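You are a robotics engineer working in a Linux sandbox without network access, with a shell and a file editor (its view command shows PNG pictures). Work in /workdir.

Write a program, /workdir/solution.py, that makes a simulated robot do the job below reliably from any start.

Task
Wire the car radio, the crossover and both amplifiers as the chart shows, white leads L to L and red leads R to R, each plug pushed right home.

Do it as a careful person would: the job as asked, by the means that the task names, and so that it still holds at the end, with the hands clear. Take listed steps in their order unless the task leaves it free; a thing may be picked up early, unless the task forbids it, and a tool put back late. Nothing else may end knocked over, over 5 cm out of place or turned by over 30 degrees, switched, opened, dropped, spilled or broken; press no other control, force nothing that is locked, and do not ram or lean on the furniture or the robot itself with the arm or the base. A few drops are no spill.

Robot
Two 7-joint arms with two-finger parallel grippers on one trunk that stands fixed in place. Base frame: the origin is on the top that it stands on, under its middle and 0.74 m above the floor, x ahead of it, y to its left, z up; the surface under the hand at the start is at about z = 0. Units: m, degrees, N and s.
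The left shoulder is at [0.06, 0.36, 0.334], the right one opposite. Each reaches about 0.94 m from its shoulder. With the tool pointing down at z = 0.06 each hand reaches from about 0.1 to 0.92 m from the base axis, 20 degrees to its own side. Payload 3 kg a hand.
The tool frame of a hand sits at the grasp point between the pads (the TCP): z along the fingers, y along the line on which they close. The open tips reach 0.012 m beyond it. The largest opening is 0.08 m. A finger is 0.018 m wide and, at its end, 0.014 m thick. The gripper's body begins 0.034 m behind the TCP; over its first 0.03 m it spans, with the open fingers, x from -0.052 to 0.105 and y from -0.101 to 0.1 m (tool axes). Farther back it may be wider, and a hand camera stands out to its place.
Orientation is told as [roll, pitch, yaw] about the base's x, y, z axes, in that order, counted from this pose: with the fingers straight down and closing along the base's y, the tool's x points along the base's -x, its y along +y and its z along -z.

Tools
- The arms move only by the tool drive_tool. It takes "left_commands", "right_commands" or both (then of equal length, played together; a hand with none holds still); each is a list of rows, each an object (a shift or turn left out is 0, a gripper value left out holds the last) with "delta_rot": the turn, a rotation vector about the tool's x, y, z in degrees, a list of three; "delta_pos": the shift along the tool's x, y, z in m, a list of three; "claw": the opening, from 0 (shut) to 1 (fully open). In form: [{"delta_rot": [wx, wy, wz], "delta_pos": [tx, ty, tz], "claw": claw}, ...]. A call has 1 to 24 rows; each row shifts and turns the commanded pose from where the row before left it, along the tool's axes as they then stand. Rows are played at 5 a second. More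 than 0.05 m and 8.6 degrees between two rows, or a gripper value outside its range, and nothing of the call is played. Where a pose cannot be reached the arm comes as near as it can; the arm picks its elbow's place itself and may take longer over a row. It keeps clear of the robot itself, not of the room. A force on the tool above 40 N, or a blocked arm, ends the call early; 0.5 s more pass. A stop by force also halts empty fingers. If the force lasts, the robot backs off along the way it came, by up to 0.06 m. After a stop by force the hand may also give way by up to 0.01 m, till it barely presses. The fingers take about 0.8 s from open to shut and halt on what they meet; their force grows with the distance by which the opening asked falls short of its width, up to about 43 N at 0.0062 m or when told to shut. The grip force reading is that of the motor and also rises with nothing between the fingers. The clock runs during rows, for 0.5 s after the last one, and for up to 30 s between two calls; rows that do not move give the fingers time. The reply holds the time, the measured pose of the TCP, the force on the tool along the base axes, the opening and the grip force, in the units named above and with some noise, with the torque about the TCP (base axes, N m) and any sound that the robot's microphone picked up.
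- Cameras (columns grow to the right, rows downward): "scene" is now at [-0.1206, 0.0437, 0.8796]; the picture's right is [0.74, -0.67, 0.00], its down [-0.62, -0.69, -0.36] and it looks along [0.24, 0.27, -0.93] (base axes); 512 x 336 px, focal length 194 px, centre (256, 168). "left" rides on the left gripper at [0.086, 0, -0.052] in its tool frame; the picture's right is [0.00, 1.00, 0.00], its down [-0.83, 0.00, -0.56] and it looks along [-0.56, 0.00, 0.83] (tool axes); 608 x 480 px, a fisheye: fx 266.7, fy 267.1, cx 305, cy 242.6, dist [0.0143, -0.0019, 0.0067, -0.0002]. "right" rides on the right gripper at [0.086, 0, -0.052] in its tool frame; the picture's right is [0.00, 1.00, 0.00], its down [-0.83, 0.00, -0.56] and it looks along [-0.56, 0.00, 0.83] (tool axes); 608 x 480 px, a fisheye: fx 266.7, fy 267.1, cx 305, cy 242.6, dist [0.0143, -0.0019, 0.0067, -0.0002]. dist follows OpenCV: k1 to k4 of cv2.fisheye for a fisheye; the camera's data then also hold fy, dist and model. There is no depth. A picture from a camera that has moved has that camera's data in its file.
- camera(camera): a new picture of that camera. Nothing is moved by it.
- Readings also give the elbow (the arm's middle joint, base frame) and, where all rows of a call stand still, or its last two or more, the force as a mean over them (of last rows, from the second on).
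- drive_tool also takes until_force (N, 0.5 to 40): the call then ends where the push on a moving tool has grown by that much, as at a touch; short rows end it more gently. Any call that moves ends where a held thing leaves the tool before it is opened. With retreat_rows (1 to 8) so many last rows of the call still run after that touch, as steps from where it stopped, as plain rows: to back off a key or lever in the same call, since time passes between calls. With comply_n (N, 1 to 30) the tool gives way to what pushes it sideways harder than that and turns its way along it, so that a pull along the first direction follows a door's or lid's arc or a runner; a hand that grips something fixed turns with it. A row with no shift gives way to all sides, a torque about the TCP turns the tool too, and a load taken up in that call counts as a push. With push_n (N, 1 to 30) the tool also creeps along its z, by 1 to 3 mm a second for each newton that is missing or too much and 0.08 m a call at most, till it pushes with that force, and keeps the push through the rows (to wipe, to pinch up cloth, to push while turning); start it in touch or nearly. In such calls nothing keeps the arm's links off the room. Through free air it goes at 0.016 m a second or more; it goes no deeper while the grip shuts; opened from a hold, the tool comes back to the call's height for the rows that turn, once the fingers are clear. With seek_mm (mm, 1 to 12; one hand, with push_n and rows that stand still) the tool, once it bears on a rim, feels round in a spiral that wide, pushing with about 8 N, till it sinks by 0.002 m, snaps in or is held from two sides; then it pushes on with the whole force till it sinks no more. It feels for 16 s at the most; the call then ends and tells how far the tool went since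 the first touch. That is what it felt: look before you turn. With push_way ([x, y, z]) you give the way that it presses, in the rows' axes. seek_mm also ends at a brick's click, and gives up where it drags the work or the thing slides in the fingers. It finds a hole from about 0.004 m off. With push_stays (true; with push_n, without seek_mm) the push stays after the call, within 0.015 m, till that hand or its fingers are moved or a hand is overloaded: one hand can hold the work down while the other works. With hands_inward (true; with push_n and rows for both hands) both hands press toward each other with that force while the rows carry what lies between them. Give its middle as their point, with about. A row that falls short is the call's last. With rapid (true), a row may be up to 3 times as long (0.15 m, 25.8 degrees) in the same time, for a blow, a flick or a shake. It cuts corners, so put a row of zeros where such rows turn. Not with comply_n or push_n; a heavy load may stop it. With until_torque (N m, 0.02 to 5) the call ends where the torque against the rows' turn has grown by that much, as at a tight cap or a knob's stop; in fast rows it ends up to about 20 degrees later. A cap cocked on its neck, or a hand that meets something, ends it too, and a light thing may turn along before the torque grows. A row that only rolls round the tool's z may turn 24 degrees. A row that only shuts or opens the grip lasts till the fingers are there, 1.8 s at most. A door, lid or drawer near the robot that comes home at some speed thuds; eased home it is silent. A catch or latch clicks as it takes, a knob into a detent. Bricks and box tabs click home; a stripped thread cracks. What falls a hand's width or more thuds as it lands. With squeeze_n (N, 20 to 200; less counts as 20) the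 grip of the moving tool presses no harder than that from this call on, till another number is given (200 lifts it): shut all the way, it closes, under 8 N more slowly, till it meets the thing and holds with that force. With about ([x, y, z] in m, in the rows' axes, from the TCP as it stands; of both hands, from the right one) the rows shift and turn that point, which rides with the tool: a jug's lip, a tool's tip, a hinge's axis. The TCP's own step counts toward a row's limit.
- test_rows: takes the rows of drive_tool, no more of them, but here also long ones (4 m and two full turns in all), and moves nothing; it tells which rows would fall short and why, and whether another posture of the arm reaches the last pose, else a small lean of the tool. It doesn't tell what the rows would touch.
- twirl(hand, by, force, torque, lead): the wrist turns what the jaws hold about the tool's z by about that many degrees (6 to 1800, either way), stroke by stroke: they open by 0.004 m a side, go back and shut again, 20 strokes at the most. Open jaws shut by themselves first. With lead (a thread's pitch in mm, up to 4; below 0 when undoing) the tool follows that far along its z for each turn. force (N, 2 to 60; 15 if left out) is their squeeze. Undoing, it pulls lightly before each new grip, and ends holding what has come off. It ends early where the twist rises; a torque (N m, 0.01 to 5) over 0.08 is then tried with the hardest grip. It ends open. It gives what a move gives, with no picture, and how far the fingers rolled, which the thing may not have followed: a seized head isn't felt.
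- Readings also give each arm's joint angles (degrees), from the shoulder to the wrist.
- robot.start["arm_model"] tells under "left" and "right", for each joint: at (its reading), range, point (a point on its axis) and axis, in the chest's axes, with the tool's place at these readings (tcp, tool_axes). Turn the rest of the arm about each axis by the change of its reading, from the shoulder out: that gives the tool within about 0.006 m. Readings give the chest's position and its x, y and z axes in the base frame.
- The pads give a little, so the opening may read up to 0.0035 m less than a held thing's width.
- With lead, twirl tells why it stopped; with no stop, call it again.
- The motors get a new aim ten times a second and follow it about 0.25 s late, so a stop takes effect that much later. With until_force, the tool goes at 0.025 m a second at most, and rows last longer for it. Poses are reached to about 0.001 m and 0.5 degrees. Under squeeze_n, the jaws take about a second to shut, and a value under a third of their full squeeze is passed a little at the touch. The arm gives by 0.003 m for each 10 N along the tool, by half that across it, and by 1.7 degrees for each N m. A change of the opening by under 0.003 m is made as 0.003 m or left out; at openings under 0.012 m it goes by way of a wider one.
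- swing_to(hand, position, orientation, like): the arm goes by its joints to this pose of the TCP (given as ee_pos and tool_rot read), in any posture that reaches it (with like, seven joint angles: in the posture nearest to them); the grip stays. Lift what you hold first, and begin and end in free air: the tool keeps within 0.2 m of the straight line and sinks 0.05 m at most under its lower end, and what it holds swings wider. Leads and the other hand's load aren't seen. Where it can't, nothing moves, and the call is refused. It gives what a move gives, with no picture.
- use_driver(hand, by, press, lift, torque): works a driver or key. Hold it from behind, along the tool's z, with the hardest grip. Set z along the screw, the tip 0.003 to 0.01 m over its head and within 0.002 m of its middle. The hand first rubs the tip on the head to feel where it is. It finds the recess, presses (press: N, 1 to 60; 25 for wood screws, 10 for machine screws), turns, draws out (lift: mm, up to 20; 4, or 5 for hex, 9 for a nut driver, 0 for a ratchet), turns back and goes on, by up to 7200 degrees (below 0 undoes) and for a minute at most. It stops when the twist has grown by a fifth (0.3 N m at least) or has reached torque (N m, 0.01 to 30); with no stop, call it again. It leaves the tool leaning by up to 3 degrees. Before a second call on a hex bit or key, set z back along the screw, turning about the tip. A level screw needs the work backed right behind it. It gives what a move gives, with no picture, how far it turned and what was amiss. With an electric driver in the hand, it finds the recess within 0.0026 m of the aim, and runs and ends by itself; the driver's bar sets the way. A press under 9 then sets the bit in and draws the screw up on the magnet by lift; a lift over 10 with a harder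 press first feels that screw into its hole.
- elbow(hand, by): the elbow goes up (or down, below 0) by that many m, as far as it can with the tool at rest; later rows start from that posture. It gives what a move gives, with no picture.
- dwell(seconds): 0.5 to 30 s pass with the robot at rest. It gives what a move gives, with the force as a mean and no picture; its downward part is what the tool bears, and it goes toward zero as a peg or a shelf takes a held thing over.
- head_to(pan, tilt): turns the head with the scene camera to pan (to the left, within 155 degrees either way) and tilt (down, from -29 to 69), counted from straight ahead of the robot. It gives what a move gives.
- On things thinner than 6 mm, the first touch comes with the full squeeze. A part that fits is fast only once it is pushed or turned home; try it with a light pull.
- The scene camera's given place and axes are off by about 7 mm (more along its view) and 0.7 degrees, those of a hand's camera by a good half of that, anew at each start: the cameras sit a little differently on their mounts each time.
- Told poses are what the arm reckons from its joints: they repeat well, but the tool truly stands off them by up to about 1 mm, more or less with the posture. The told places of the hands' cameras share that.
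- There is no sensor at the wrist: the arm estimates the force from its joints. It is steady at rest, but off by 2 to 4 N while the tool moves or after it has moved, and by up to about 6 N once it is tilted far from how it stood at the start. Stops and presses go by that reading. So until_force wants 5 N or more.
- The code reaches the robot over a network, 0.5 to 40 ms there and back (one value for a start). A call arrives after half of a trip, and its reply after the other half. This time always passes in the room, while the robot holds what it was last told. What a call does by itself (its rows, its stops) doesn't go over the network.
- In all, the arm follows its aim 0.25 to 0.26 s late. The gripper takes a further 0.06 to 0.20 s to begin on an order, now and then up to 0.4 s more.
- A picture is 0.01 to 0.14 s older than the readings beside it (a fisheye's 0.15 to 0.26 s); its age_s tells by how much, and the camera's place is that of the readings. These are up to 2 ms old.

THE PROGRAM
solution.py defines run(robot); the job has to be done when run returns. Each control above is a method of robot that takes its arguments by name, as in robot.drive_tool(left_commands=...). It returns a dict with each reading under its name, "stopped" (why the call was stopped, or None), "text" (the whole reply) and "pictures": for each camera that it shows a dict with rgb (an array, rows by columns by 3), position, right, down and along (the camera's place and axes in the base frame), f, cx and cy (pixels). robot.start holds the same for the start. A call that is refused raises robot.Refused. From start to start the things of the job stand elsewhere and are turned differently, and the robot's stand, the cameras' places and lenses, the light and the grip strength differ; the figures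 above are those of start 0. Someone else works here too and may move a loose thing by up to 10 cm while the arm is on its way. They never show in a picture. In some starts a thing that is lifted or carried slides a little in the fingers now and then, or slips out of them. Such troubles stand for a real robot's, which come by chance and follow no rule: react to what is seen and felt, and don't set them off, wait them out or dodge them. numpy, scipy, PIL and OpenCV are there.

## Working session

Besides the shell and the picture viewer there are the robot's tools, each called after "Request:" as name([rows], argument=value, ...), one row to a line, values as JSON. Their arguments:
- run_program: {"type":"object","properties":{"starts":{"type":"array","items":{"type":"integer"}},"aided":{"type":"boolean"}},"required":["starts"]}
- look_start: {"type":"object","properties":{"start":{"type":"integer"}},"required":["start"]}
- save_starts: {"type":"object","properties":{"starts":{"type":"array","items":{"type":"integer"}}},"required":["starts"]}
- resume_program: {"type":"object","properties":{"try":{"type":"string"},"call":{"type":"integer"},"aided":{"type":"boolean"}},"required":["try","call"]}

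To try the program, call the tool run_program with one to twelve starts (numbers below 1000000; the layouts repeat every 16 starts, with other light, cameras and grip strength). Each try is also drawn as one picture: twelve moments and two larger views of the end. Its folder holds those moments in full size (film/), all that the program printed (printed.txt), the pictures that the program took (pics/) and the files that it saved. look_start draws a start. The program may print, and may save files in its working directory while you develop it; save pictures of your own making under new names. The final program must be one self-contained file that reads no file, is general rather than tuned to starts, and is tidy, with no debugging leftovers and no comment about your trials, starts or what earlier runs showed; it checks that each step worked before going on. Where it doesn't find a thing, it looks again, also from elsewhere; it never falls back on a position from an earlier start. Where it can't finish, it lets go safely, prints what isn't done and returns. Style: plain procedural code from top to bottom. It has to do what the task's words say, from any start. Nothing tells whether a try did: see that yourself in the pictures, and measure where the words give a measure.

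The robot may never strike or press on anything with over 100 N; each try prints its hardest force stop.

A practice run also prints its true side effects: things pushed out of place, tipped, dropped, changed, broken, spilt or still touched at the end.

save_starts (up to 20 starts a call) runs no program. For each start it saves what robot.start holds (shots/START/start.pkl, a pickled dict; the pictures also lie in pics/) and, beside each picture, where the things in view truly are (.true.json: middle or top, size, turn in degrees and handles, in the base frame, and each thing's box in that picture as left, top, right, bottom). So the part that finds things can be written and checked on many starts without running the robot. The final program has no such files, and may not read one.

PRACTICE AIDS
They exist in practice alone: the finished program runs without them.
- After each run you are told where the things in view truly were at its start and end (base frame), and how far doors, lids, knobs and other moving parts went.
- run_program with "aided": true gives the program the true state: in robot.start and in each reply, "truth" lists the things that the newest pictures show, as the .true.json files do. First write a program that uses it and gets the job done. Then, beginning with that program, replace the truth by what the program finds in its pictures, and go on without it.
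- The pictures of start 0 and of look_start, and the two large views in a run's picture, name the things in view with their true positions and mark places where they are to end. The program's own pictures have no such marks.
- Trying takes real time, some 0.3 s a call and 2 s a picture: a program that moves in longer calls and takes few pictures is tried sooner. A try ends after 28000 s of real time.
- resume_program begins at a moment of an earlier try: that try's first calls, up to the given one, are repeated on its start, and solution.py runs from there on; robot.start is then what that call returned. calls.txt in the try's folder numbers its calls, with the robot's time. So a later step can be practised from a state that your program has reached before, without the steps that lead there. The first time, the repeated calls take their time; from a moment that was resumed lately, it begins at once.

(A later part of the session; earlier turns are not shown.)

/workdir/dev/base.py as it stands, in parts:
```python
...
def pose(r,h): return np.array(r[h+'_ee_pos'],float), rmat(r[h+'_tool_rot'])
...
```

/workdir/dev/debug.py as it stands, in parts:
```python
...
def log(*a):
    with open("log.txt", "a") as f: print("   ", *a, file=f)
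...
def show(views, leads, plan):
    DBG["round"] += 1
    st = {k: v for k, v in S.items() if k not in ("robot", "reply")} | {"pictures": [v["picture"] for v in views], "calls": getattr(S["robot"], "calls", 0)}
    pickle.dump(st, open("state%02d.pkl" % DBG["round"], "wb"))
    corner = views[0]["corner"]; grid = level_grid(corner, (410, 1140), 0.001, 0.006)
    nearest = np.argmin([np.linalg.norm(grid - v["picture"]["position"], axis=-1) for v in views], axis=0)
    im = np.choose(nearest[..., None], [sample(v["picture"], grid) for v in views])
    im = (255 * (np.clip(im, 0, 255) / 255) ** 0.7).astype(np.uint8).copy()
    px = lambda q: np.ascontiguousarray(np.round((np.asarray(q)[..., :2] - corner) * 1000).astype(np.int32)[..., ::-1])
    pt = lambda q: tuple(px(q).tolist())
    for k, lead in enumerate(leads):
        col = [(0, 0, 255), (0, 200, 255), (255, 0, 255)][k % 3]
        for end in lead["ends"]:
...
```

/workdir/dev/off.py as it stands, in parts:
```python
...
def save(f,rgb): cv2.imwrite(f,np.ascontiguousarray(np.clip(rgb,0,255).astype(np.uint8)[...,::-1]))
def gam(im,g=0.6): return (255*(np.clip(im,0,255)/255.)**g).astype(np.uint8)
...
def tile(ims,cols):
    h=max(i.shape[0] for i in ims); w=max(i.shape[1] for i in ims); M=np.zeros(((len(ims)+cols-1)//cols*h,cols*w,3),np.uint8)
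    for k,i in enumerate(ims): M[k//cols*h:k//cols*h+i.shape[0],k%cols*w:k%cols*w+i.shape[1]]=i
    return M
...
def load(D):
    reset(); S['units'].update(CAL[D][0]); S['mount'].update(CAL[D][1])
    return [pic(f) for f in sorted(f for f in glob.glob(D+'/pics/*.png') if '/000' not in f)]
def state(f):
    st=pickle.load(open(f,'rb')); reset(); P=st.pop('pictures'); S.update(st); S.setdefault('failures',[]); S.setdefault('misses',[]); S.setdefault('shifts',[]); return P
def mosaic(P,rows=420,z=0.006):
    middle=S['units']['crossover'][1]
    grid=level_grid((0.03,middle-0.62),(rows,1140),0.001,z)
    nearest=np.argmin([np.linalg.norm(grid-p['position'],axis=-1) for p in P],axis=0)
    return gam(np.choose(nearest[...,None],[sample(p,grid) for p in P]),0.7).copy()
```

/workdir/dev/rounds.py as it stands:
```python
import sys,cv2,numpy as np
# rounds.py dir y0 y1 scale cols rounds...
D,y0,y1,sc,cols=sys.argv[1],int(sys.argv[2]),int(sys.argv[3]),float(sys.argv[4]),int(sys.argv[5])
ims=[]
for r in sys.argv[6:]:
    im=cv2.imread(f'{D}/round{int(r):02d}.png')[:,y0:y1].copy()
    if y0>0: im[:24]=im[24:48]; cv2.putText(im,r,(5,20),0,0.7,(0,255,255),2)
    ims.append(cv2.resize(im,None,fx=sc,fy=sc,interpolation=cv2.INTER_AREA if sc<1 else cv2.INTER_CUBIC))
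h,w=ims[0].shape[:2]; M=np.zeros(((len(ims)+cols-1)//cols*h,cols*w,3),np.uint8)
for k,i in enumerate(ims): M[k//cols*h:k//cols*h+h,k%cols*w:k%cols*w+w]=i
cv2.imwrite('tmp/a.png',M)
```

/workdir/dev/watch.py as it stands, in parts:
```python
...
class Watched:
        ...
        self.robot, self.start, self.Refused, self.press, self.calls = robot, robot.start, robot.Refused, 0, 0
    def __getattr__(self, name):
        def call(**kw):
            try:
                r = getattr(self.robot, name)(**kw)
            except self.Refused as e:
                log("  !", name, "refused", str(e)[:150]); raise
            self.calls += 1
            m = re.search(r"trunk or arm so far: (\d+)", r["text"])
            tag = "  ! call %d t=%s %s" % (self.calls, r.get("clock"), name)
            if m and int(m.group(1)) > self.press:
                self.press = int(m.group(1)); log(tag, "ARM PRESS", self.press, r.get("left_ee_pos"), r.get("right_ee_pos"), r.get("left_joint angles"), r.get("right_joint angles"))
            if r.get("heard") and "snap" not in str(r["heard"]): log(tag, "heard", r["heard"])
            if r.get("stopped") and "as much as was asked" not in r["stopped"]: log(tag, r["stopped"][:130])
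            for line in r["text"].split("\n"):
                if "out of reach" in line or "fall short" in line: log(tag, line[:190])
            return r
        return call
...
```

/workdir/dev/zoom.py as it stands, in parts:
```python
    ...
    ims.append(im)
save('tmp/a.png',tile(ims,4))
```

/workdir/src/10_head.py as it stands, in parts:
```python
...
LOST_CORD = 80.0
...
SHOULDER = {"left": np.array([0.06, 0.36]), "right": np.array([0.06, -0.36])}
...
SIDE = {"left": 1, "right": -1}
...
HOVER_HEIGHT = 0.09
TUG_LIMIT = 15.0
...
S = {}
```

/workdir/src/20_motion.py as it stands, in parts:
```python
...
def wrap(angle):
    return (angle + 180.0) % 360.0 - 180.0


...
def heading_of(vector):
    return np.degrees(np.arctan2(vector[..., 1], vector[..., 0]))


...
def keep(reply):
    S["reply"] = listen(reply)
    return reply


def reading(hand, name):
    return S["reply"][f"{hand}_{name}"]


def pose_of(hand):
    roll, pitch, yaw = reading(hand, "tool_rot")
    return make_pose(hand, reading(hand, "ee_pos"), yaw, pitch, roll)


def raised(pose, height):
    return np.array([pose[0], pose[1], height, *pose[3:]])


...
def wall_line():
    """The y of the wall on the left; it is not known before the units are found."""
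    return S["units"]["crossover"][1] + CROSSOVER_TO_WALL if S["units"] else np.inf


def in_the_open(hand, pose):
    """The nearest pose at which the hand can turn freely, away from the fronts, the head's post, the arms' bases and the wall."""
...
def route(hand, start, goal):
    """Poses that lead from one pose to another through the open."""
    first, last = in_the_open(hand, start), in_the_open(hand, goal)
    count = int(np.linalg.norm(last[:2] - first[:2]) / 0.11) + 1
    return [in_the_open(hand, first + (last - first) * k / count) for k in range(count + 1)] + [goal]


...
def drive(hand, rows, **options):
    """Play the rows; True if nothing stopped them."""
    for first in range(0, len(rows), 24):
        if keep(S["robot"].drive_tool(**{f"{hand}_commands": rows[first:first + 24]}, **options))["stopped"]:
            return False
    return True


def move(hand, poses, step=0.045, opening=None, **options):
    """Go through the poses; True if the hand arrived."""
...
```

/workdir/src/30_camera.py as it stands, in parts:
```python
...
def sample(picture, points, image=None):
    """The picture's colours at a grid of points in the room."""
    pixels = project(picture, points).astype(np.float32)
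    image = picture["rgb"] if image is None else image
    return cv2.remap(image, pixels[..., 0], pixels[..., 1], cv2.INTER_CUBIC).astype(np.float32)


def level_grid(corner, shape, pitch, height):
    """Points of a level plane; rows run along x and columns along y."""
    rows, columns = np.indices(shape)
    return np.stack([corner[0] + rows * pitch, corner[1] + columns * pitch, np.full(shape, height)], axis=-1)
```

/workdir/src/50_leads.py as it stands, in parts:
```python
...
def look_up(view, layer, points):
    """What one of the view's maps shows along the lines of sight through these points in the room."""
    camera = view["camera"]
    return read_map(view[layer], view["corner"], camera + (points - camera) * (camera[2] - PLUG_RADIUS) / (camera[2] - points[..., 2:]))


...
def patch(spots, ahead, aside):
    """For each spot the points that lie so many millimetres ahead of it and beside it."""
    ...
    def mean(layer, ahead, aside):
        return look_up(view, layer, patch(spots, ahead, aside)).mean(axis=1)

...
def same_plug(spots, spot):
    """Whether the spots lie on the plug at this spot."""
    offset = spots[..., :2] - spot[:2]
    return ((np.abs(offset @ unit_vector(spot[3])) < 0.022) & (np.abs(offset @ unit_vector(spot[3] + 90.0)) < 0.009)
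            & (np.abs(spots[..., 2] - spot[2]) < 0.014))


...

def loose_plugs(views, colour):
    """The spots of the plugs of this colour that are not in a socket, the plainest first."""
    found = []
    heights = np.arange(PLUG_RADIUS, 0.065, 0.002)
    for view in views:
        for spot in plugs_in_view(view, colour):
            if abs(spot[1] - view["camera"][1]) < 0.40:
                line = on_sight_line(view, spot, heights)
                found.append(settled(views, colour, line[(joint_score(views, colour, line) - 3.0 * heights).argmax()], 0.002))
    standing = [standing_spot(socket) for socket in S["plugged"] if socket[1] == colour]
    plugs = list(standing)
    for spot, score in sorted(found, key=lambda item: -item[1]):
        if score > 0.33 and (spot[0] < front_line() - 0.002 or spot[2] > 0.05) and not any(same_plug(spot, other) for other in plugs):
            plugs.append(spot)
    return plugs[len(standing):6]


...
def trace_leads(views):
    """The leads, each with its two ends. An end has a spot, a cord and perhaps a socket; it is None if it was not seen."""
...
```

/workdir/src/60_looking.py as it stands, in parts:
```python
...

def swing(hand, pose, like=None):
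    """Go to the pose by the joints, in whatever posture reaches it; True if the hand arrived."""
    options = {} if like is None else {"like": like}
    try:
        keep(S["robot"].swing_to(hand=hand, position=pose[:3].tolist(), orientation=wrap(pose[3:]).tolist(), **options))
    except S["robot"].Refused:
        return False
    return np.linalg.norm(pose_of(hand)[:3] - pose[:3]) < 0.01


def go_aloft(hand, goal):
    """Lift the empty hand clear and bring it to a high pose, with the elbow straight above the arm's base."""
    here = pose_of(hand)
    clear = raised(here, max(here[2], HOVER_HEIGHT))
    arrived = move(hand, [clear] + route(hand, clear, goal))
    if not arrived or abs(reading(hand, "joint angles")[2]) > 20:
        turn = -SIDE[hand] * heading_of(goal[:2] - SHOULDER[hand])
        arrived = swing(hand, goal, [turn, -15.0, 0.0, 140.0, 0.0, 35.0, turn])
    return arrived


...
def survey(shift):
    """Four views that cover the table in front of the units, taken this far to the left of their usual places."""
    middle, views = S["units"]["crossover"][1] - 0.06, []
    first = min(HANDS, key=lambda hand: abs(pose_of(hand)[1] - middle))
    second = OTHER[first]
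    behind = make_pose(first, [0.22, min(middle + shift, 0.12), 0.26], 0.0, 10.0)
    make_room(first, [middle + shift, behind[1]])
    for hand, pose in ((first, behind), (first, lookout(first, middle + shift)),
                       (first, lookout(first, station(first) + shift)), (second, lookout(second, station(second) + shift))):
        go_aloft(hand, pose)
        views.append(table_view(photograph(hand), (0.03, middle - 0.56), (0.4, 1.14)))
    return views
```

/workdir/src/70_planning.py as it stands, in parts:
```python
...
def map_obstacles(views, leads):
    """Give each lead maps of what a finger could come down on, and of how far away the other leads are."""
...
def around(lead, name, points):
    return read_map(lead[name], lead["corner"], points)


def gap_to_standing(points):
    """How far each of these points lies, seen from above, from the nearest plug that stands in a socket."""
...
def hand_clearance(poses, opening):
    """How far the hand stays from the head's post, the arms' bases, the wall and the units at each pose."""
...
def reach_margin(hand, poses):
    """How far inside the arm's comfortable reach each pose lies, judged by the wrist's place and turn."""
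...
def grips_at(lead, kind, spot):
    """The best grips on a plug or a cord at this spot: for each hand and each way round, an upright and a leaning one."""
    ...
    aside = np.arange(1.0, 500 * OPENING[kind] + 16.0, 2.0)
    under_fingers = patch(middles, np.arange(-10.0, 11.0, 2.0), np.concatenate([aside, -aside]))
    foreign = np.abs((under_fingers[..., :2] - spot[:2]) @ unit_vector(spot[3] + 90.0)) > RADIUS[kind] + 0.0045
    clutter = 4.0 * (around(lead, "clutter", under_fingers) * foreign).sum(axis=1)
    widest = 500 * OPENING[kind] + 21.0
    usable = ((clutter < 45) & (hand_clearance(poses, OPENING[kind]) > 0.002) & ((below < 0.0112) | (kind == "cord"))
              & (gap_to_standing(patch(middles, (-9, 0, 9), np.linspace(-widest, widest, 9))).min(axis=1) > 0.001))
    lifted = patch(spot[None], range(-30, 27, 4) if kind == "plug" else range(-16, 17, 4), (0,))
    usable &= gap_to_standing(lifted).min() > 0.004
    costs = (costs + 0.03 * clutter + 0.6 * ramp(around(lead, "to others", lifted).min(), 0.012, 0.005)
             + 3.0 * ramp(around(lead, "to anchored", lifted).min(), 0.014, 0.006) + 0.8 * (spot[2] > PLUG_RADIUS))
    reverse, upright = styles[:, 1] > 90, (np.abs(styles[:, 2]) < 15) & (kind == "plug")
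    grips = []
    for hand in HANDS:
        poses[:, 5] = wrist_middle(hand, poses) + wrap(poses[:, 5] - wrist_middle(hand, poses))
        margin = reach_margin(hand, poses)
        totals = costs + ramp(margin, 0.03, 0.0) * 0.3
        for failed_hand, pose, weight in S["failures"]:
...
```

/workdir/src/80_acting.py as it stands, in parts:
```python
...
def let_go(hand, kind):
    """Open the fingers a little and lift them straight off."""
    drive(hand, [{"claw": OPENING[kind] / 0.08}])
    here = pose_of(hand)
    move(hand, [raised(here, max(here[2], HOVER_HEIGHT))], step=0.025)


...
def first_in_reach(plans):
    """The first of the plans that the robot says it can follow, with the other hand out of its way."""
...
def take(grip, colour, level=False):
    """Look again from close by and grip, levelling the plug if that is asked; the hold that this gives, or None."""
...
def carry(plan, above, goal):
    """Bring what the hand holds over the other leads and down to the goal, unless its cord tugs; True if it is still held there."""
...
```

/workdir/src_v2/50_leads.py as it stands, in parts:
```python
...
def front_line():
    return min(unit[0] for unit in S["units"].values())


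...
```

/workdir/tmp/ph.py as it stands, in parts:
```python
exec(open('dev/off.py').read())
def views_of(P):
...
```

```bash
cd /workdir && cat dev/resume.py dev/mkstate.py; sed -n 884,913p runs/025_start26/calls.txt | xargs; sed -n 847,876p runs/025_start24/calls.txt | xargs
cat > tmp/v.py <<'E'
exec(open('dev/off.py').read())
ims=[]
for f in ('runs/025_start26/state26.pkl','runs/025_start24/state27.pkl','runs/025_start27/state03.pkl'):
    P=state(f); yc=S['units']['crossover'][1]
    p=min(P,key=lambda p:p['position'][1])
    g=level_grid((0.03,yc-0.9),(600,500),0.001,0.0); im=gam(sample(p,g),0.7).copy()
    for k in range(0,500,100): cv2.putText(im,'%.1f'%(-0.9+k/1000),(k,20),0,0.5,(255,255,0),1); cv2.line(im,(k,0),(k,40),(255,255,0),1)
    ims.append(cv2.resize(im,None,fx=0.6,fy=0.6,interpolation=cv2.INTER_AREA))
P=state('runs/025_start24/state27.pkl')
ims+=[gam(P[k]['rgb'],0.55)[120:480,150:450] for k in (0,3)]
save('tmp/a.png',tile(ims,5))
E
python3 tmp/v.py
```

```text
class Enough(Exception): pass
plain_show = show
def show(views, leads, plan):
    plain_show(views, leads, plan)
    if DBG["round"] > ROUNDS: raise Enough
def run(robot):
    S.update(STATE); S.update(robot=robot, reply=robot.start); S.setdefault("shifts", []); S.setdefault("mended", [])
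    try: print(wire_up())
    except Enough: pass
import sys,pickle,numpy as np
np.set_printoptions(precision=7,legacy='1.25')
st=pickle.load(open(sys.argv[1],'rb')); st.pop('pictures'); print('# calls',st.pop('calls',0),file=sys.stderr)
if len(sys.argv)>2: st.update(failures=[],misses=[])
print('from numpy import array\nSTATE =',repr(st))
884 1545.8 s camera 885 1553.9 s drive_tool 886 1553.9 s test_rows 887 1558.8 s drive_tool 888 1559.9 s dwell 889 1559.9 s camera 890 1561.0 s drive_tool 891 1563.0 s drive_tool 892 1564.8 s drive_tool 893 1573.0 s drive_tool 894 1574.0 s drive_tool 895 1580.3 s drive_tool 896 1581.8 s drive_tool 897 1582.7 s drive_tool 898 1583.9 s drive_tool 899 1588.8 s drive_tool 900 1589.8 s dwell 901 1589.8 s camera 902 1592.1 s drive_tool 903 1593.1 s dwell 904 1593.2 s camera 905 1596.4 s drive_tool 906 1597.4 s dwell 907 1597.4 s camera 908 1598.9 s drive_tool 909 1599.9 s dwell 910 1600.0 s camera 911 1609.4 s drive_tool 912 1612.4 s swing_to 913 1612.4 s test_rows
847 1600.5 s dwell 848 1600.5 s camera 849 1606.7 s test_rows 850 1611.6 s drive_tool 851 1612.6 s dwell 852 1612.6 s camera 853 1613.8 s drive_tool 854 1615.7 s drive_tool 855 1617.5 s drive_tool 856 1624.5 s drive_tool 857 1628.9 s drive_tool 858 1629.8 s drive_tool 859 1630.9 s drive_tool 860 1633.0 s drive_tool 861 1634.5 s swing_to 862 1635.5 s dwell 863 1635.5 s camera 864 1637.0 s drive_tool 865 1638.1 s swing_to 866 1639.1 s dwell 867 1639.1 s camera 868 1641.6 s drive_tool 869 1642.6 s dwell 870 1642.7 s camera 871 1645.5 s drive_tool 872 1646.6 s dwell 873 1646.6 s camera 874 1657.1 s drive_tool 875 1659.5 s swing_to 876 1659.5 s test_rows
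```

View /workdir/tmp/a.png

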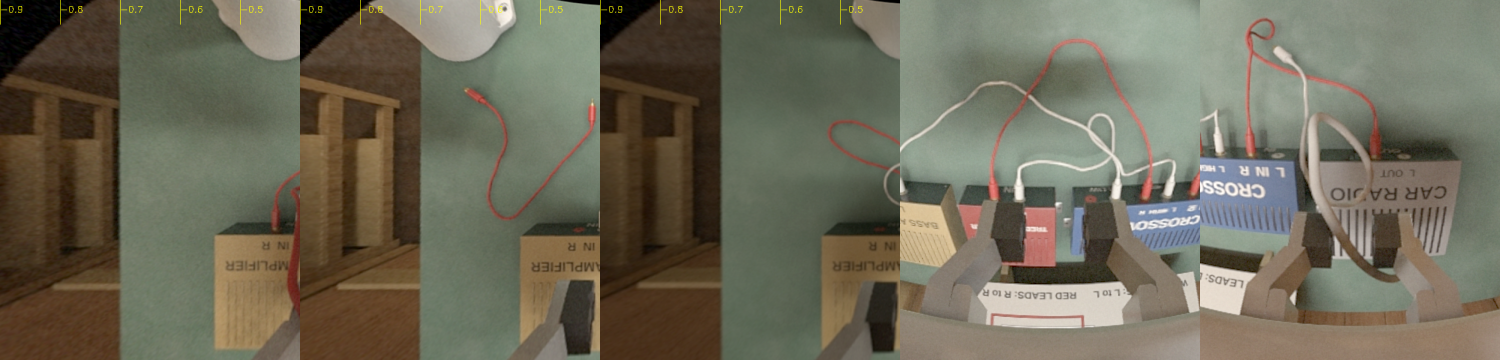

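```bash
cd /workdir && rm -rf src_v3 && cp -r src src_v3 && python3 - <<'E'
import json,glob
f=sorted(glob.glob('shots/*/pics/*scene*.true.json'))[0]
t=json.load(open(f)); t=t if isinstance(t,list) else t.get('things',t)
print(type(t)); 
for x in (t if isinstance(t,list) else list(t.items()))[:30]: print(str(x)[:200])
E
```

```text
<class 'list'>
{'name': 'white audio lead', 'centre': [0.225, 0.588, 0.003], 'corners': [[0.207, 0.681, 0.002], [0.206, 0.479, 0.006], [0.25, 0.481, 0.006], [0.238, 0.68, 0.002]], 'top_z': 0.006}
{'name': 'white plug', 'centre': [0.207, 0.458, 0.006], 'size': [0.012, 0.012, 0.046], 'yaw': -9.0, 'tilt': 90, 'foot_top_z': [0.0, 0.012]}
{'name': 'white plug', 'centre': [0.251, 0.46, 0.006], 'size': [0.012, 0.012, 0.046], 'yaw': -10.0, 'tilt': 90, 'foot_top_z': [0.0, 0.012]}
{'name': 'red audio lead', 'centre': [0.36, 0.463, 0.003], 'corners': [[0.329, 0.552, 0.002], [0.348, 0.357, 0.006], [0.392, 0.355, 0.006], [0.37, 0.554, 0.002]], 'top_z': 0.006, 'box': [251, 105, 285
{'name': 'red plug', 'centre': [0.347, 0.336, 0.006], 'size': [0.012, 0.012, 0.046], 'yaw': -176.0, 'tilt': 90, 'foot_top_z': [0.0, 0.012]}
{'name': 'red plug', 'centre': [0.391, 0.334, 0.006], 'size': [0.012, 0.012, 0.046], 'yaw': -7.0, 'tilt': 90, 'foot_top_z': [0.0, 0.012]}
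{'name': 'white audio lead', 'centre': [0.323, 0.239, 0.003], 'corners': [[0.278, 0.322, 0.002], [0.34, 0.13, 0.006], [0.381, 0.145, 0.006], [0.308, 0.331, 0.002]], 'top_z': 0.006, 'box': [273, 138, 3
{'name': 'white plug', 'centre': [0.347, 0.11, 0.006], 'size': [0.012, 0.012, 0.046], 'yaw': 8.0, 'tilt': 90, 'foot_top_z': [0.0, 0.012]}
{'name': 'white plug', 'centre': [0.388, 0.125, 0.006], 'size': [0.012, 0.012, 0.046], 'yaw': 8.0, 'tilt': 90, 'foot_top_z': [0.0, 0.012]}
{'name': 'red audio lead', 'centre': [0.241, 0.311, 0.003], 'corners': [[0.184, 0.217, 0.006], [0.225, 0.202, 0.006], [0.29, 0.391, 0.002], [0.255, 0.405, 0.002]], 'top_z': 0.006, 'box': [262, 133, 28
{'name': 'red plug', 'centre': [0.177, 0.197, 0.006], 'size': [0.012, 0.012, 0.046], 'yaw': 172.0, 'tilt': 90, 'foot_top_z': [0.0, 0.012]}
{'name': 'red plug', 'centre': [0.218, 0.182, 0.006], 'size': [0.012, 0.012, 0.046], 'yaw': -32.0, 'tilt': 90, 'foot_top_z': [0.0, 0.012]}
{'name': 'white audio lead', 'centre': [0.144, -0.029, 0.004], 'corners': [[0.102, 0.072, 0.006], [0.132, -0.114, 0.003], [0.182, -0.103, 0.006], [0.146, 0.079, 0.006]], 'top_z': 0.007, 'box': [285, 1
{'name': 'white plug', 'centre': [0.099, 0.092, 0.006], 'size': [0.012, 0.012, 0.046], 'yaw': -124.0, 'tilt': 90, 'foot_top_z': [0.0, 0.012]}
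{'name': 'white plug', 'centre': [0.142, 0.099, 0.006], 'size': [0.012, 0.012, 0.046], 'yaw': 2.0, 'tilt': 90, 'foot_top_z': [0.0, 0.012]}
{'name': 'red audio lead', 'centre': [0.208, -0.098, 0.003], 'corners': [[0.164, 0.003, 0.006], [0.215, -0.191, 0.002], [0.239, -0.186, 0.002], [0.207, 0.012, 0.006]], 'top_z': 0.006, 'box': [306, 197
```

```bash
cd /workdir && python3 - <<'E'
import re
def sub(f,a,b):
    s=open(f).read(); assert s.count(a)==1,(f,a,s.count(a)); open(f,'w').write(s.replace(a,b))
# A: swing aloft
sub('src/60_looking.py','''    """Lift the empty hand clear and bring it to a high pose, with the elbow straight above the arm's base."""
    here = pose_of(hand)
    clear = raised(here, max(here[2], HOVER_HEIGHT))
    arrived = move(hand, [clear] + route(hand, clear, goal))
    if not arrived or abs(reading(hand, "joint angles")[2]) > 20:
        turn = -SIDE[hand] * heading_of(goal[:2] - SHOULDER[hand])
        arrived = swing(hand, goal, [turn, -15.0, 0.0, 140.0, 0.0, 35.0, turn])
    return arrived
''','''    """Lift the empty hand clear and swing it to a high pose, with the elbow in line and so away from the wall."""
    here = pose_of(hand)
    if here[2] < 0.16:
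        move(hand, [raised(here, max(here[2], HOVER_HEIGHT)), in_the_open(hand, raised(here, 0.17))])
    turn = -SIDE[hand] * heading_of(goal[:2] - SHOULDER[hand])
    if not swing(hand, goal, [turn, -15.0, 0.0, 140.0, 0.0, 60.0, turn]):
        move(hand, route(hand, pose_of(hand), goal))
''')
sub('src/60_looking.py','''def swing(hand, pose, like=None):
    """Go to the pose by the joints, in whatever posture reaches it; True if the hand arrived."""
    options = {} if like is None else {"like": like}
    try:
        keep(S["robot"].swing_to(hand=hand, position=pose[:3].tolist(), orientation=wrap(pose[3:]).tolist(), **options))
''','''def swing(hand, pose, like):
    """Go to the pose by the joints, in the posture nearest to these angles; True if the hand arrived."""
    try:
        keep(S["robot"].swing_to(hand=hand, position=pose[:3].tolist(), orientation=wrap(pose[3:]).tolist(), like=like))
''')
sub('src/60_looking.py','(0.03, middle - 0.56), (0.4, 1.14)','(0.03, middle - 0.63), (0.4, 1.21)')
# D: phantoms
sub('src/50_leads.py','''def loose_plugs(views, colour):''','''def is_plausible(views, spot, score):
    """Whether a loose plug can be at this spot. A faint one above the table has to show its gold, or it is a crossing of cords."""
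    if spot[0] > front_line() - 0.002 and spot[2] < 0.05 or min(np.linalg.norm(spot[:2] - base) for base in SHOULDER.values()) < 0.1:
        return False
    gold = np.mean([look_up(view, "gold", patch(spot[None], (13.5, 15.5, 18, 21), (-2.5, 0, 2.5))) for view in views])
    return score > (0.33 if spot[2] < 0.02 or gold > 0.02 else 0.65)


def loose_plugs(views, colour):''')
sub('src/50_leads.py','''        if score > 0.33 and (spot[0] < front_line() - 0.002 or spot[2] > 0.05) and not any(same_plug(spot, other) for other in plugs):''',
'''        if not any(same_plug(spot, other) for other in plugs) and is_plausible(views, spot, score):''')
sub('src/70_planning.py','''    usable &= gap_to_standing(lifted).min() > 0.004
''','''    usable &= (gap_to_standing(lifted).min() > 0.004) & (kind == "plug" or around(lead, "to anchored", lifted).min() > 0.005)
''')
E
sed -i 's/(410, 1140)/(410, 1210)/' dev/debug.py
python3 - <<'E'
s=open('/workdir/dev/watch.py').read()
s=s.replace('''            if r.get("heard") and''','''            if "left_elbow" in r and S.get("units"):
                room = wall_line() - r["left_elbow"][1]
                if room < getattr(self.robot_room, "v", 0.11) - 0.004: self.robot_room.v = room; log(tag, "elbow to wall %.3f" % room, r["left_ee_pos"], r["left_joint angles"])
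            if r.get("heard") and''').replace('''    def __getattr__''','''        self.robot_room = type("R", (), {})()
    def __getattr__''')
open('/workdir/dev/watch.py','w').write(s)
E
cat > dev/stress.py <<'E'

def top(hand):
    keep(S["robot"].dwell(seconds=0.5))
    r = S["robot"].camera(camera=hand)
    return max([t["top_z"] for t in r["truth"] if "lead" in t["name"]], default=0), r["pictures"][hand]["rgb"]
def is_hooked(hand, tag):
    move(hand, [raised(pose_of(hand), 0.24)])
    z, rgb = top(hand)
    log(tag, "top %.3f" % z, "HOOKED" * (z > 0.17))
    if z > 0.17: cv2.imwrite("hook_%s.png" % tag.replace(" ", "_"), np.asarray(rgb)[..., 2::-1])
    return z > 0.17
def shed_table(hand, goal):
    move(hand, [raised(goal, 0.03)], until_force=15); drive(hand, [{"claw": 1.0}]); move(hand, [raised(goal, 0.09)], step=0.025)
def shed_roll(hand, goal):
    drive(hand, [{"claw": 1.0}])
    high = raised(goal, 0.16); move(hand, [high])
    for s in (1, -1):
        drive(hand, [{"delta_rot": [s * 8.0, 0, 0]}] * 6 + [{}] + [{"delta_rot": [-s * 8.0, 0, 0]}] * 6)
    move(hand, [high])
def shed_shake(hand, goal):
    high = raised(goal, 0.12); move(hand, [high], opening=0.08)
    drive(hand, [{"delta_pos": [0, y, 0]} for y in (0.04, 0, -0.08, 0, 0.08, 0, -0.08, 0, 0.04)], rapid=True)
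def wire_up():
    rng = np.random.default_rng(int(1000 * S["units"]["crossover"][1]) + 5000)
    yc, n, sheds = S["units"]["crossover"][1], 0, 0
    for count in range(16):
        views = survey(0.0); leads = trace_leads(views); map_obstacles(views, leads); show(views, leads, None)
        done = []
        for j in rng.permutation(len(leads)):
            lead = leads[j]
            if lead["cost"] >= LOST_CORD or len(done) == 3: continue
            cord = lead["ends"][0]["cord"]
            grips = [g for k in rng.integers(8, len(cord) - 8, 6) for g in grips_at(lead, "cord", cord[k]) if g["cost"] < 1.2 and 0.13 < g["pose"][0] < 0.34 and g["pose"][1] < yc + 0.3
                     and all(abs(g["pose"][1] - y) > 0.15 for y in done)]
            if not grips: continue
            grip = min(grips, key=lambda g: g["cost"] + rng.uniform(0, 0.5)); hand = grip["hand"]
            goals = np.tile(grip["pose"], (60, 1)); goals[:, 0] = rng.uniform(0.19, 0.27, 60); goals[:, 1] += rng.uniform(-0.06, 0.06, 60); goals[:, 5] += rng.uniform(-90, 90, 60); goals[:, 2] = 0.021
            ok = (reach_margin(hand, goals) > 0.015) & (hand_clearance(goals, 0.08) > 0.03) & (goals[:, 1] > yc - 0.4)
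            if not ok.any(): continue
            goal = goals[ok][0]; plan = {"grip": grip, "job": {"other": None}, "above": raised(goal, rng.uniform(0.1, 0.2)), "goal": goal}
            if not first_in_reach([plan]) or not take(grip, lead["colour"]): continue
            done.append(grip["pose"][1])
            if not carry(plan, plan["above"], goal): let_go(hand, "cord"); continue
            n += 1
            if n % 2:
                move(hand, [raised(goal, 0.07)], until_force=TUG_LIMIT); drive(hand, [{"claw": 0.05 / 0.08}])
            else:
                let_go(hand, "cord")
            if is_hooked(hand, "%d %s" % (n, "new" if n % 2 else "old")):
                sheds += 1
                order = [shed_table, shed_shake, shed_roll]; order = order[sheds % 3:] + order[:sheds % 3]
                for f in order + order:
                    f(hand, goal)
                    if not is_hooked(hand, "%d %s" % (n, f.__name__)): break
    return []
E
dev/build.sh dev/debug.py dev/stress.py dev/watch.py
```

```text
(no output)
```

Request:
run_program(starts=[10,11], aided=true)

```text
start 10: the program ran to its end; ended at 1174 s after 633 calls; force stops 2, the hardest at 40 N; side effects: none; picture: runs/026_start10/film.png
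truly, at the start (base frame, m): white audio lead middle [0.239, 0.286, 0.003]; white plug middle [0.208, 0.159, 0.006], turned -15.0 degrees; white plug middle [0.252, 0.156, 0.006], turned -16.0 degrees; red audio lead middle [0.367, 0.263, 0.003]; red plug middle [0.346, 0.134, 0.006], turned -167.0 degrees; red plug middle [0.39, 0.134, 0.006], turned -12.0 degrees; white audio lead middle [0.303, 0.093, 0.003]; white plug middle [0.304, -0.04, 0.006], turned 8.0 degrees; white plug middle [0.347, -0.029, 0.006], turned 7.0 degrees; red audio lead middle [0.147, 0.126, 0.003]; red plug middle [0.119, -0.003, 0.006], turned -170.0 degrees; red plug middle [0.163, -0.004, 0.006], turned -15.0 degrees; white audio lead middle [0.287, -0.253, 0.003]; white plug middle [0.261, -0.128, 0.006], turned -170.0 degrees; white plug middle [0.305, -0.12, 0.006], turned 2.0 degrees; red audio lead middle [0.277, -0.381, 0.004]
truly, at the end (base frame, m): white audio lead middle [0.24, 0.225, 0.008]; white plug middle [0.333, 0.122, 0.007], turned 162.0 degrees; white plug middle [0.278, 0.114, 0.006], turned -134.0 degrees; red audio lead middle [0.367, 0.263, 0.003]; red plug middle [0.348, 0.134, 0.006], turned -177.0 degrees; red plug middle [0.39, 0.134, 0.006], turned -12.0 degrees; white audio lead middle [0.203, 0.077, 0.017]; white plug middle [0.284, -0.031, 0.006], turned 57.0 degrees; white plug middle [0.263, -0.002, 0.006], turned 70.0 degrees; red audio lead middle [0.21, 0.001, 0.03]; red plug middle [0.255, 0.03, 0.008], turned -57.0 degrees; red plug middle [0.136, -0.067, 0.007], turned 157.0 degrees; white audio lead middle [0.202, -0.145, 0.014]; white plug middle [0.283, -0.064, 0.006], turned -58.0 degrees; white plug middle [0.218, -0.012, 0.006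], turned -15.0 degrees; red audio lead middle [0.225, -0.316, 0.014]
All six leads are wired and every plug is home.

start 11: the program ran to its end; ended at 1589 s after 870 calls; force stops 1, the hardest at 40 N; side effects: au red lead is still touched; picture: runs/026_start11/film.png
truly, at the start (base frame, m): white audio lead middle [0.105, 0.12, 0.003]; red audio lead middle [0.352, 0.263, 0.003]; red plug middle [0.323, 0.132, 0.006], turned -37.0 degrees; white audio lead middle [0.216, 0.075, 0.003]; red audio lead middle [0.297, 0.054, 0.003]; red plug middle [0.304, -0.065, 0.006], turned 179.0 degrees; red plug middle [0.347, -0.07, 0.006], turned -13.0 degrees; white audio lead middle [0.322, -0.311, 0.007]; white plug middle [0.305, -0.182, 0.006], turned 17.0 degrees; red audio lead middle [0.283, -0.403, 0.003]; red plug middle [0.313, -0.276, 0.006], turned 159.0 degrees; red plug middle [0.354, -0.293, 0.006], turned -32.0 degrees
truly, at the end (base frame, m): white audio lead middle [0.218, -0.581, 0.004]; white plug middle [0.334, -0.588, 0.006], turned 74.0 degrees; white plug middle [0.297, -0.53, 0.007], turned 74.0 degrees; red audio lead middle [0.362, 0.271, 0.004]; red plug middle [0.315, 0.155, 0.006], turned 153.0 degrees; red plug middle [0.365, 0.134, 0.006], turned -170.0 degrees; white audio lead middle [0.271, 0.166, 0.005]; white plug middle [0.321, 0.19, 0.008], turned -14.0 degrees; white plug middle [0.374, 0.04, 0.007], turned 94.0 degrees; red audio lead middle [0.222, -0.041, 0.014]; red plug middle [0.342, -0.029, 0.006], turned -114.0 degrees; red plug middle [0.312, -0.043, 0.006], turned 137.0 degrees; white audio lead middle [0.196, -0.128, 0.011]; white plug middle [0.297, -0.093, 0.008], turned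 38.0 degrees; white plug middle [0.281, -0.116, 0.006], turned 8.0 degrees; red audio lead middle [0.198, -0.309, 0.016]
All six leads are wired and every plug is home.
```

```bash
cd /workdir; for s in 10 11; do echo == $s; grep -c "new top" runs/026_start$s/log.txt; grep -c "old top" runs/026_start$s/log.txt; grep "HOOKED\|shed\|ARM\|elbow\|refused\|40 N\|thud\|carry" runs/026_start$s/log.txt | cut -c1-170; done; grep -c swing_to runs/026_start1?/calls.txt; ls runs/026_start1?/hook*
```

```text
== 10
12
11
    carry ended stopped in row 4 (left hand): the arm was blocked (arm near the other arm); the commanded pose is now the measured one [   0.225   -0.304    0.144    0.3 
      ! call 475 t=900.4 drive_tool stopped in row 4 (right hand): the force on the tool passed its limit at 40 N (the readings are from after the stop); the commande
    carry ended stopped in row 4 (right hand): the force on the tool passed its limit at 40 N (the readings are from after the stop); the commanded pose is now the measur
      ! call 500 t=946.5 drive_tool stopped in row 4 (left hand): the force on the tool passed its limit at 40 N (the readings are from after the stop); the commanded
    carry ended stopped in row 4 (left hand): the force on the tool passed its limit at 40 N (the readings are from after the stop); the commanded pose is now the measure
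== 11
15
14
    carry ended None [   0.257   -0.268    0.184    0.       0.    -222.2  ] 0.0031
      ! call 148 t=261.3 drive_tool heard thud
      ! call 187 t=343.3 drive_tool stopped in row 3 (right hand): the force on the tool passed its limit at 40 N (the readings are from after the stop); the commande
    carry ended stopped in row 3 (right hand): the force on the tool passed its limit at 40 N (the readings are from after the stop); the commanded pose is now the measur
    14 old top 0.258 HOOKED
    14 shed_shake top 0.252 HOOKED
    14 shed_roll top 0.249 HOOKED
    14 shed_table top 0.251 HOOKED
    14 shed_shake top 0.251 HOOKED
    14 shed_roll top 0.250 HOOKED
    14 shed_table top 0.251 HOOKED
    15 new top 0.271 HOOKED
    15 shed_roll top 0.271 HOOKED
    15 shed_table top 0.271 HOOKED
    15 shed_shake top 0.271 HOOKED
    15 shed_roll top 0.271 HOOKED
    15 shed_table top 0.271 HOOKED
    15 shed_shake top 0.271 HOOKED
    16 old top 0.271 HOOKED
    16 shed_table top 0.271 HOOKED
    16 shed_shake top 0.272 HOOKED
    16 shed_roll top 0.271 HOOKED
    16 shed_table top 0.271 HOOKED
    16 shed_shake top 0.272 HOOKED
    16 shed_roll top 0.271 HOOKED
      ! call 589 t=1063.0 drive_tool heard thud
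    28 old top 0.252 HOOKED
    28 shed_shake top 0.046 
runs/026_start10/calls.txt:97
runs/026_start11/calls.txt:104
runs/026_start11/hook_14_old.png
runs/026_start11/hook_14_shed_roll.png
runs/026_start11/hook_14_shed_shake.png
runs/026_start11/hook_14_shed_table.png
runs/026_start11/hook_15_new.png
runs/026_start11/hook_15_shed_roll.png
runs/026_start11/hook_15_shed_shake.png
runs/026_start11/hook_15_shed_table.png
runs/026_start11/hook_16_old.png
runs/026_start11/hook_16_shed_roll.png
runs/026_start11/hook_16_shed_shake.png
runs/026_start11/hook_16_shed_table.png
runs/026_start11/hook_28_old.png
```

```bash
cd /workdir && cat > tmp/v.py <<'E'
exec(open('dev/off.py').read())
ims=[]
for n in ('14_old','14_shed_table','15_new','16_shed_roll','28_old'):
    im=gam(cv2.imread('runs/026_start11/hook_%s.png'%n)[...,::-1],0.55)[130:480,150:460].copy(); cv2.putText(im,n,(5,20),0,0.6,(255,255,0),2); ims.append(im)
save('tmp/a.png',tile(ims,5))
E
python3 tmp/v.py; grep -B3 -A1 "40 N.*commanded$\|! .*40 N" runs/026_start1?/log.txt | sed -E 's/.*log.txt.//; s/\(the readings[^[]*//' | cut -c1-200; grep -n "top " runs/026_start11/log.txt | tail -14 | cut -c1-60
```

```text
10 t=869 c=465 in=0 | w80/0 w80/0 w80/0 r7/141 r10/141 r7/141
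    close score 0.96
    took cord moved by [-1.4 -0.4  0.   5. ] 0.0031
      ! call 475 t=900.4 drive_tool stopped in row 4 (right hand): the force on the tool passed its limit at 40 N 
    carry ended stopped in row 4 (right hand): the force on the tool passed its limit at 40 N [  0.202  -0.005   0.024   0.1     0.1   175.1  ] 0.0031
11 t=916 c=490 in=0 | w80/0 w80/0 w80/0 r11/140 r6/142 r8/140
    close score 0.94
    took cord moved by [1.8 0.9 0.  0. ] 0.0026
      ! call 500 t=946.5 drive_tool stopped in row 4 (left hand): the force on the tool passed its limit at 40 N 
    carry ended stopped in row 4 (left hand): the force on the tool passed its limit at 40 N [  0.253  -0.018   0.025  -0.1    -0.1   -16.4  ] 0.0031
--
    5 new top 0.015 
    close score 0.98
    took cord moved by [0. 0. 0. 0.] 0.0032
      ! call 187 t=343.3 drive_tool stopped in row 3 (right hand): the force on the tool passed its limit at 40 N 
    carry ended stopped in row 3 (right hand): the force on the tool passed its limit at 40 N [ 0.265  0.054  0.025  0.1   -0.2   -4.5  ] 0.0032
109:    17 new top 0.035 
113:    18 old top 0.035 
116:    19 new top 0.033 
122:    20 old top 0.032 
125:    21 new top 0.032 
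129:    22 old top 0.046 
132:    23 new top 0.046 
135:    24 old top 0.046 
139:    25 new top 0.046 
142:    26 old top 0.046 
146:    27 new top 0.046 
149:    28 old top 0.252 HOOKED
150:    28 shed_shake top 0.046 
156:    29 new top 0.045 
```

View /workdir/tmp/a.png

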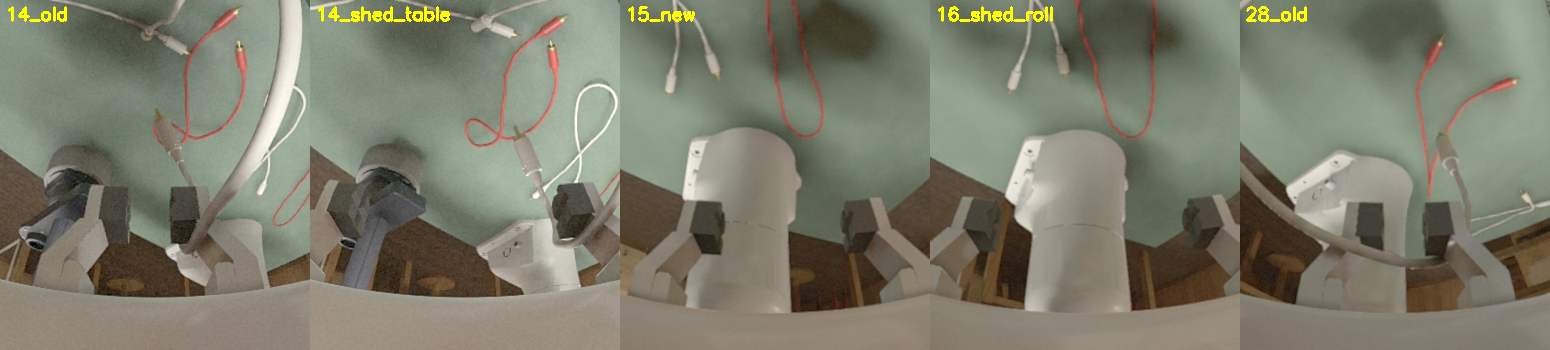

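```bash
cd /workdir && grep '^[0-9]' runs/026_start10/log.txt | cut -c1-90; python3 dev/rounds.py runs/026_start10 0 1210 0.62 2 1 7 10 13; tail -5 runs/026_start11/log.txt | cut -c1-150; python3 -c "
import cv2,numpy as np
a=cv2.imread('tmp/a.png'); f=cv2.imread('runs/026_start11/film.png'); print(f.shape)
h=f.shape[0]; b=f[int(h*0.58):]; b=cv2.resize(b,(a.shape[1],int(b.shape[0]*a.shape[1]/b.shape[1]))); cv2.imwrite('tmp/a.png',np.vstack([a,b]))"
```

```text
1 t=44 c=41 in=0 | w6/145 w6/145 w7/145 r8/148 r3/148 r3/148
2 t=127 c=83 in=0 | w7/138 w13/138 w7/138 r5/148 r3/150 r5/148
3 t=241 c=139 in=0 | w7/141 w10/139 w10/139 r3/150 r6/147 r6/147
4 t=357 c=198 in=0 | w8/142 w9/141 w9/141 r7/146 r3/149 r5/146
5 t=433 c=240 in=0 | w7/142 w6/115 w10/115 r6/146 r3/149 r7/146
6 t=543 c=295 in=0 | w11/14 w8/52 w80/14 r6/145 r3/148 r7/145
7 t=657 c=351 in=0 | w80/54 w7/72 w25/54 r6/144 r8/143 r8/143
8 t=734 c=393 in=0 | w80/0 w6/29 w80/0 r6/143 r9/143 r5/144
9 t=818 c=437 in=0 | w80/0 w80/0 w80/0 r7/141 r10/141 r6/142
10 t=869 c=465 in=0 | w80/0 w80/0 w80/0 r7/141 r10/141 r7/141
11 t=916 c=490 in=0 | w80/0 w80/0 w80/0 r11/140 r6/142 r8/140
12 t=965 c=517 in=0 | w80/0 w80/0 w80/0 r5/142 r11/138 r10/138
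13 t=984 c=530 in=0 | w80/0 w80/0 w80/0 r8/140 r10/139 r9/139
14 t=1015 c=552 in=0 | w80/0 w80/0 w80/0 r6/142 r11/139 r9/139
15 t=1038 c=566 in=0 | w80/0 w80/0 w80/0 r8/140 r10/139 r9/139
16 t=1104 c=603 in=0 | w31/48 w31/48 w80/48 r6/126 r10/123 r26/123
    close score 0.86
    no grip [-0.     -0.0002  0.0022] 0.017
    close score 0.90
    took cord moved by [-0.1  2.   0.   5. ] 0.0031
    29 new top 0.045 
(1000, 1280, 3)
```

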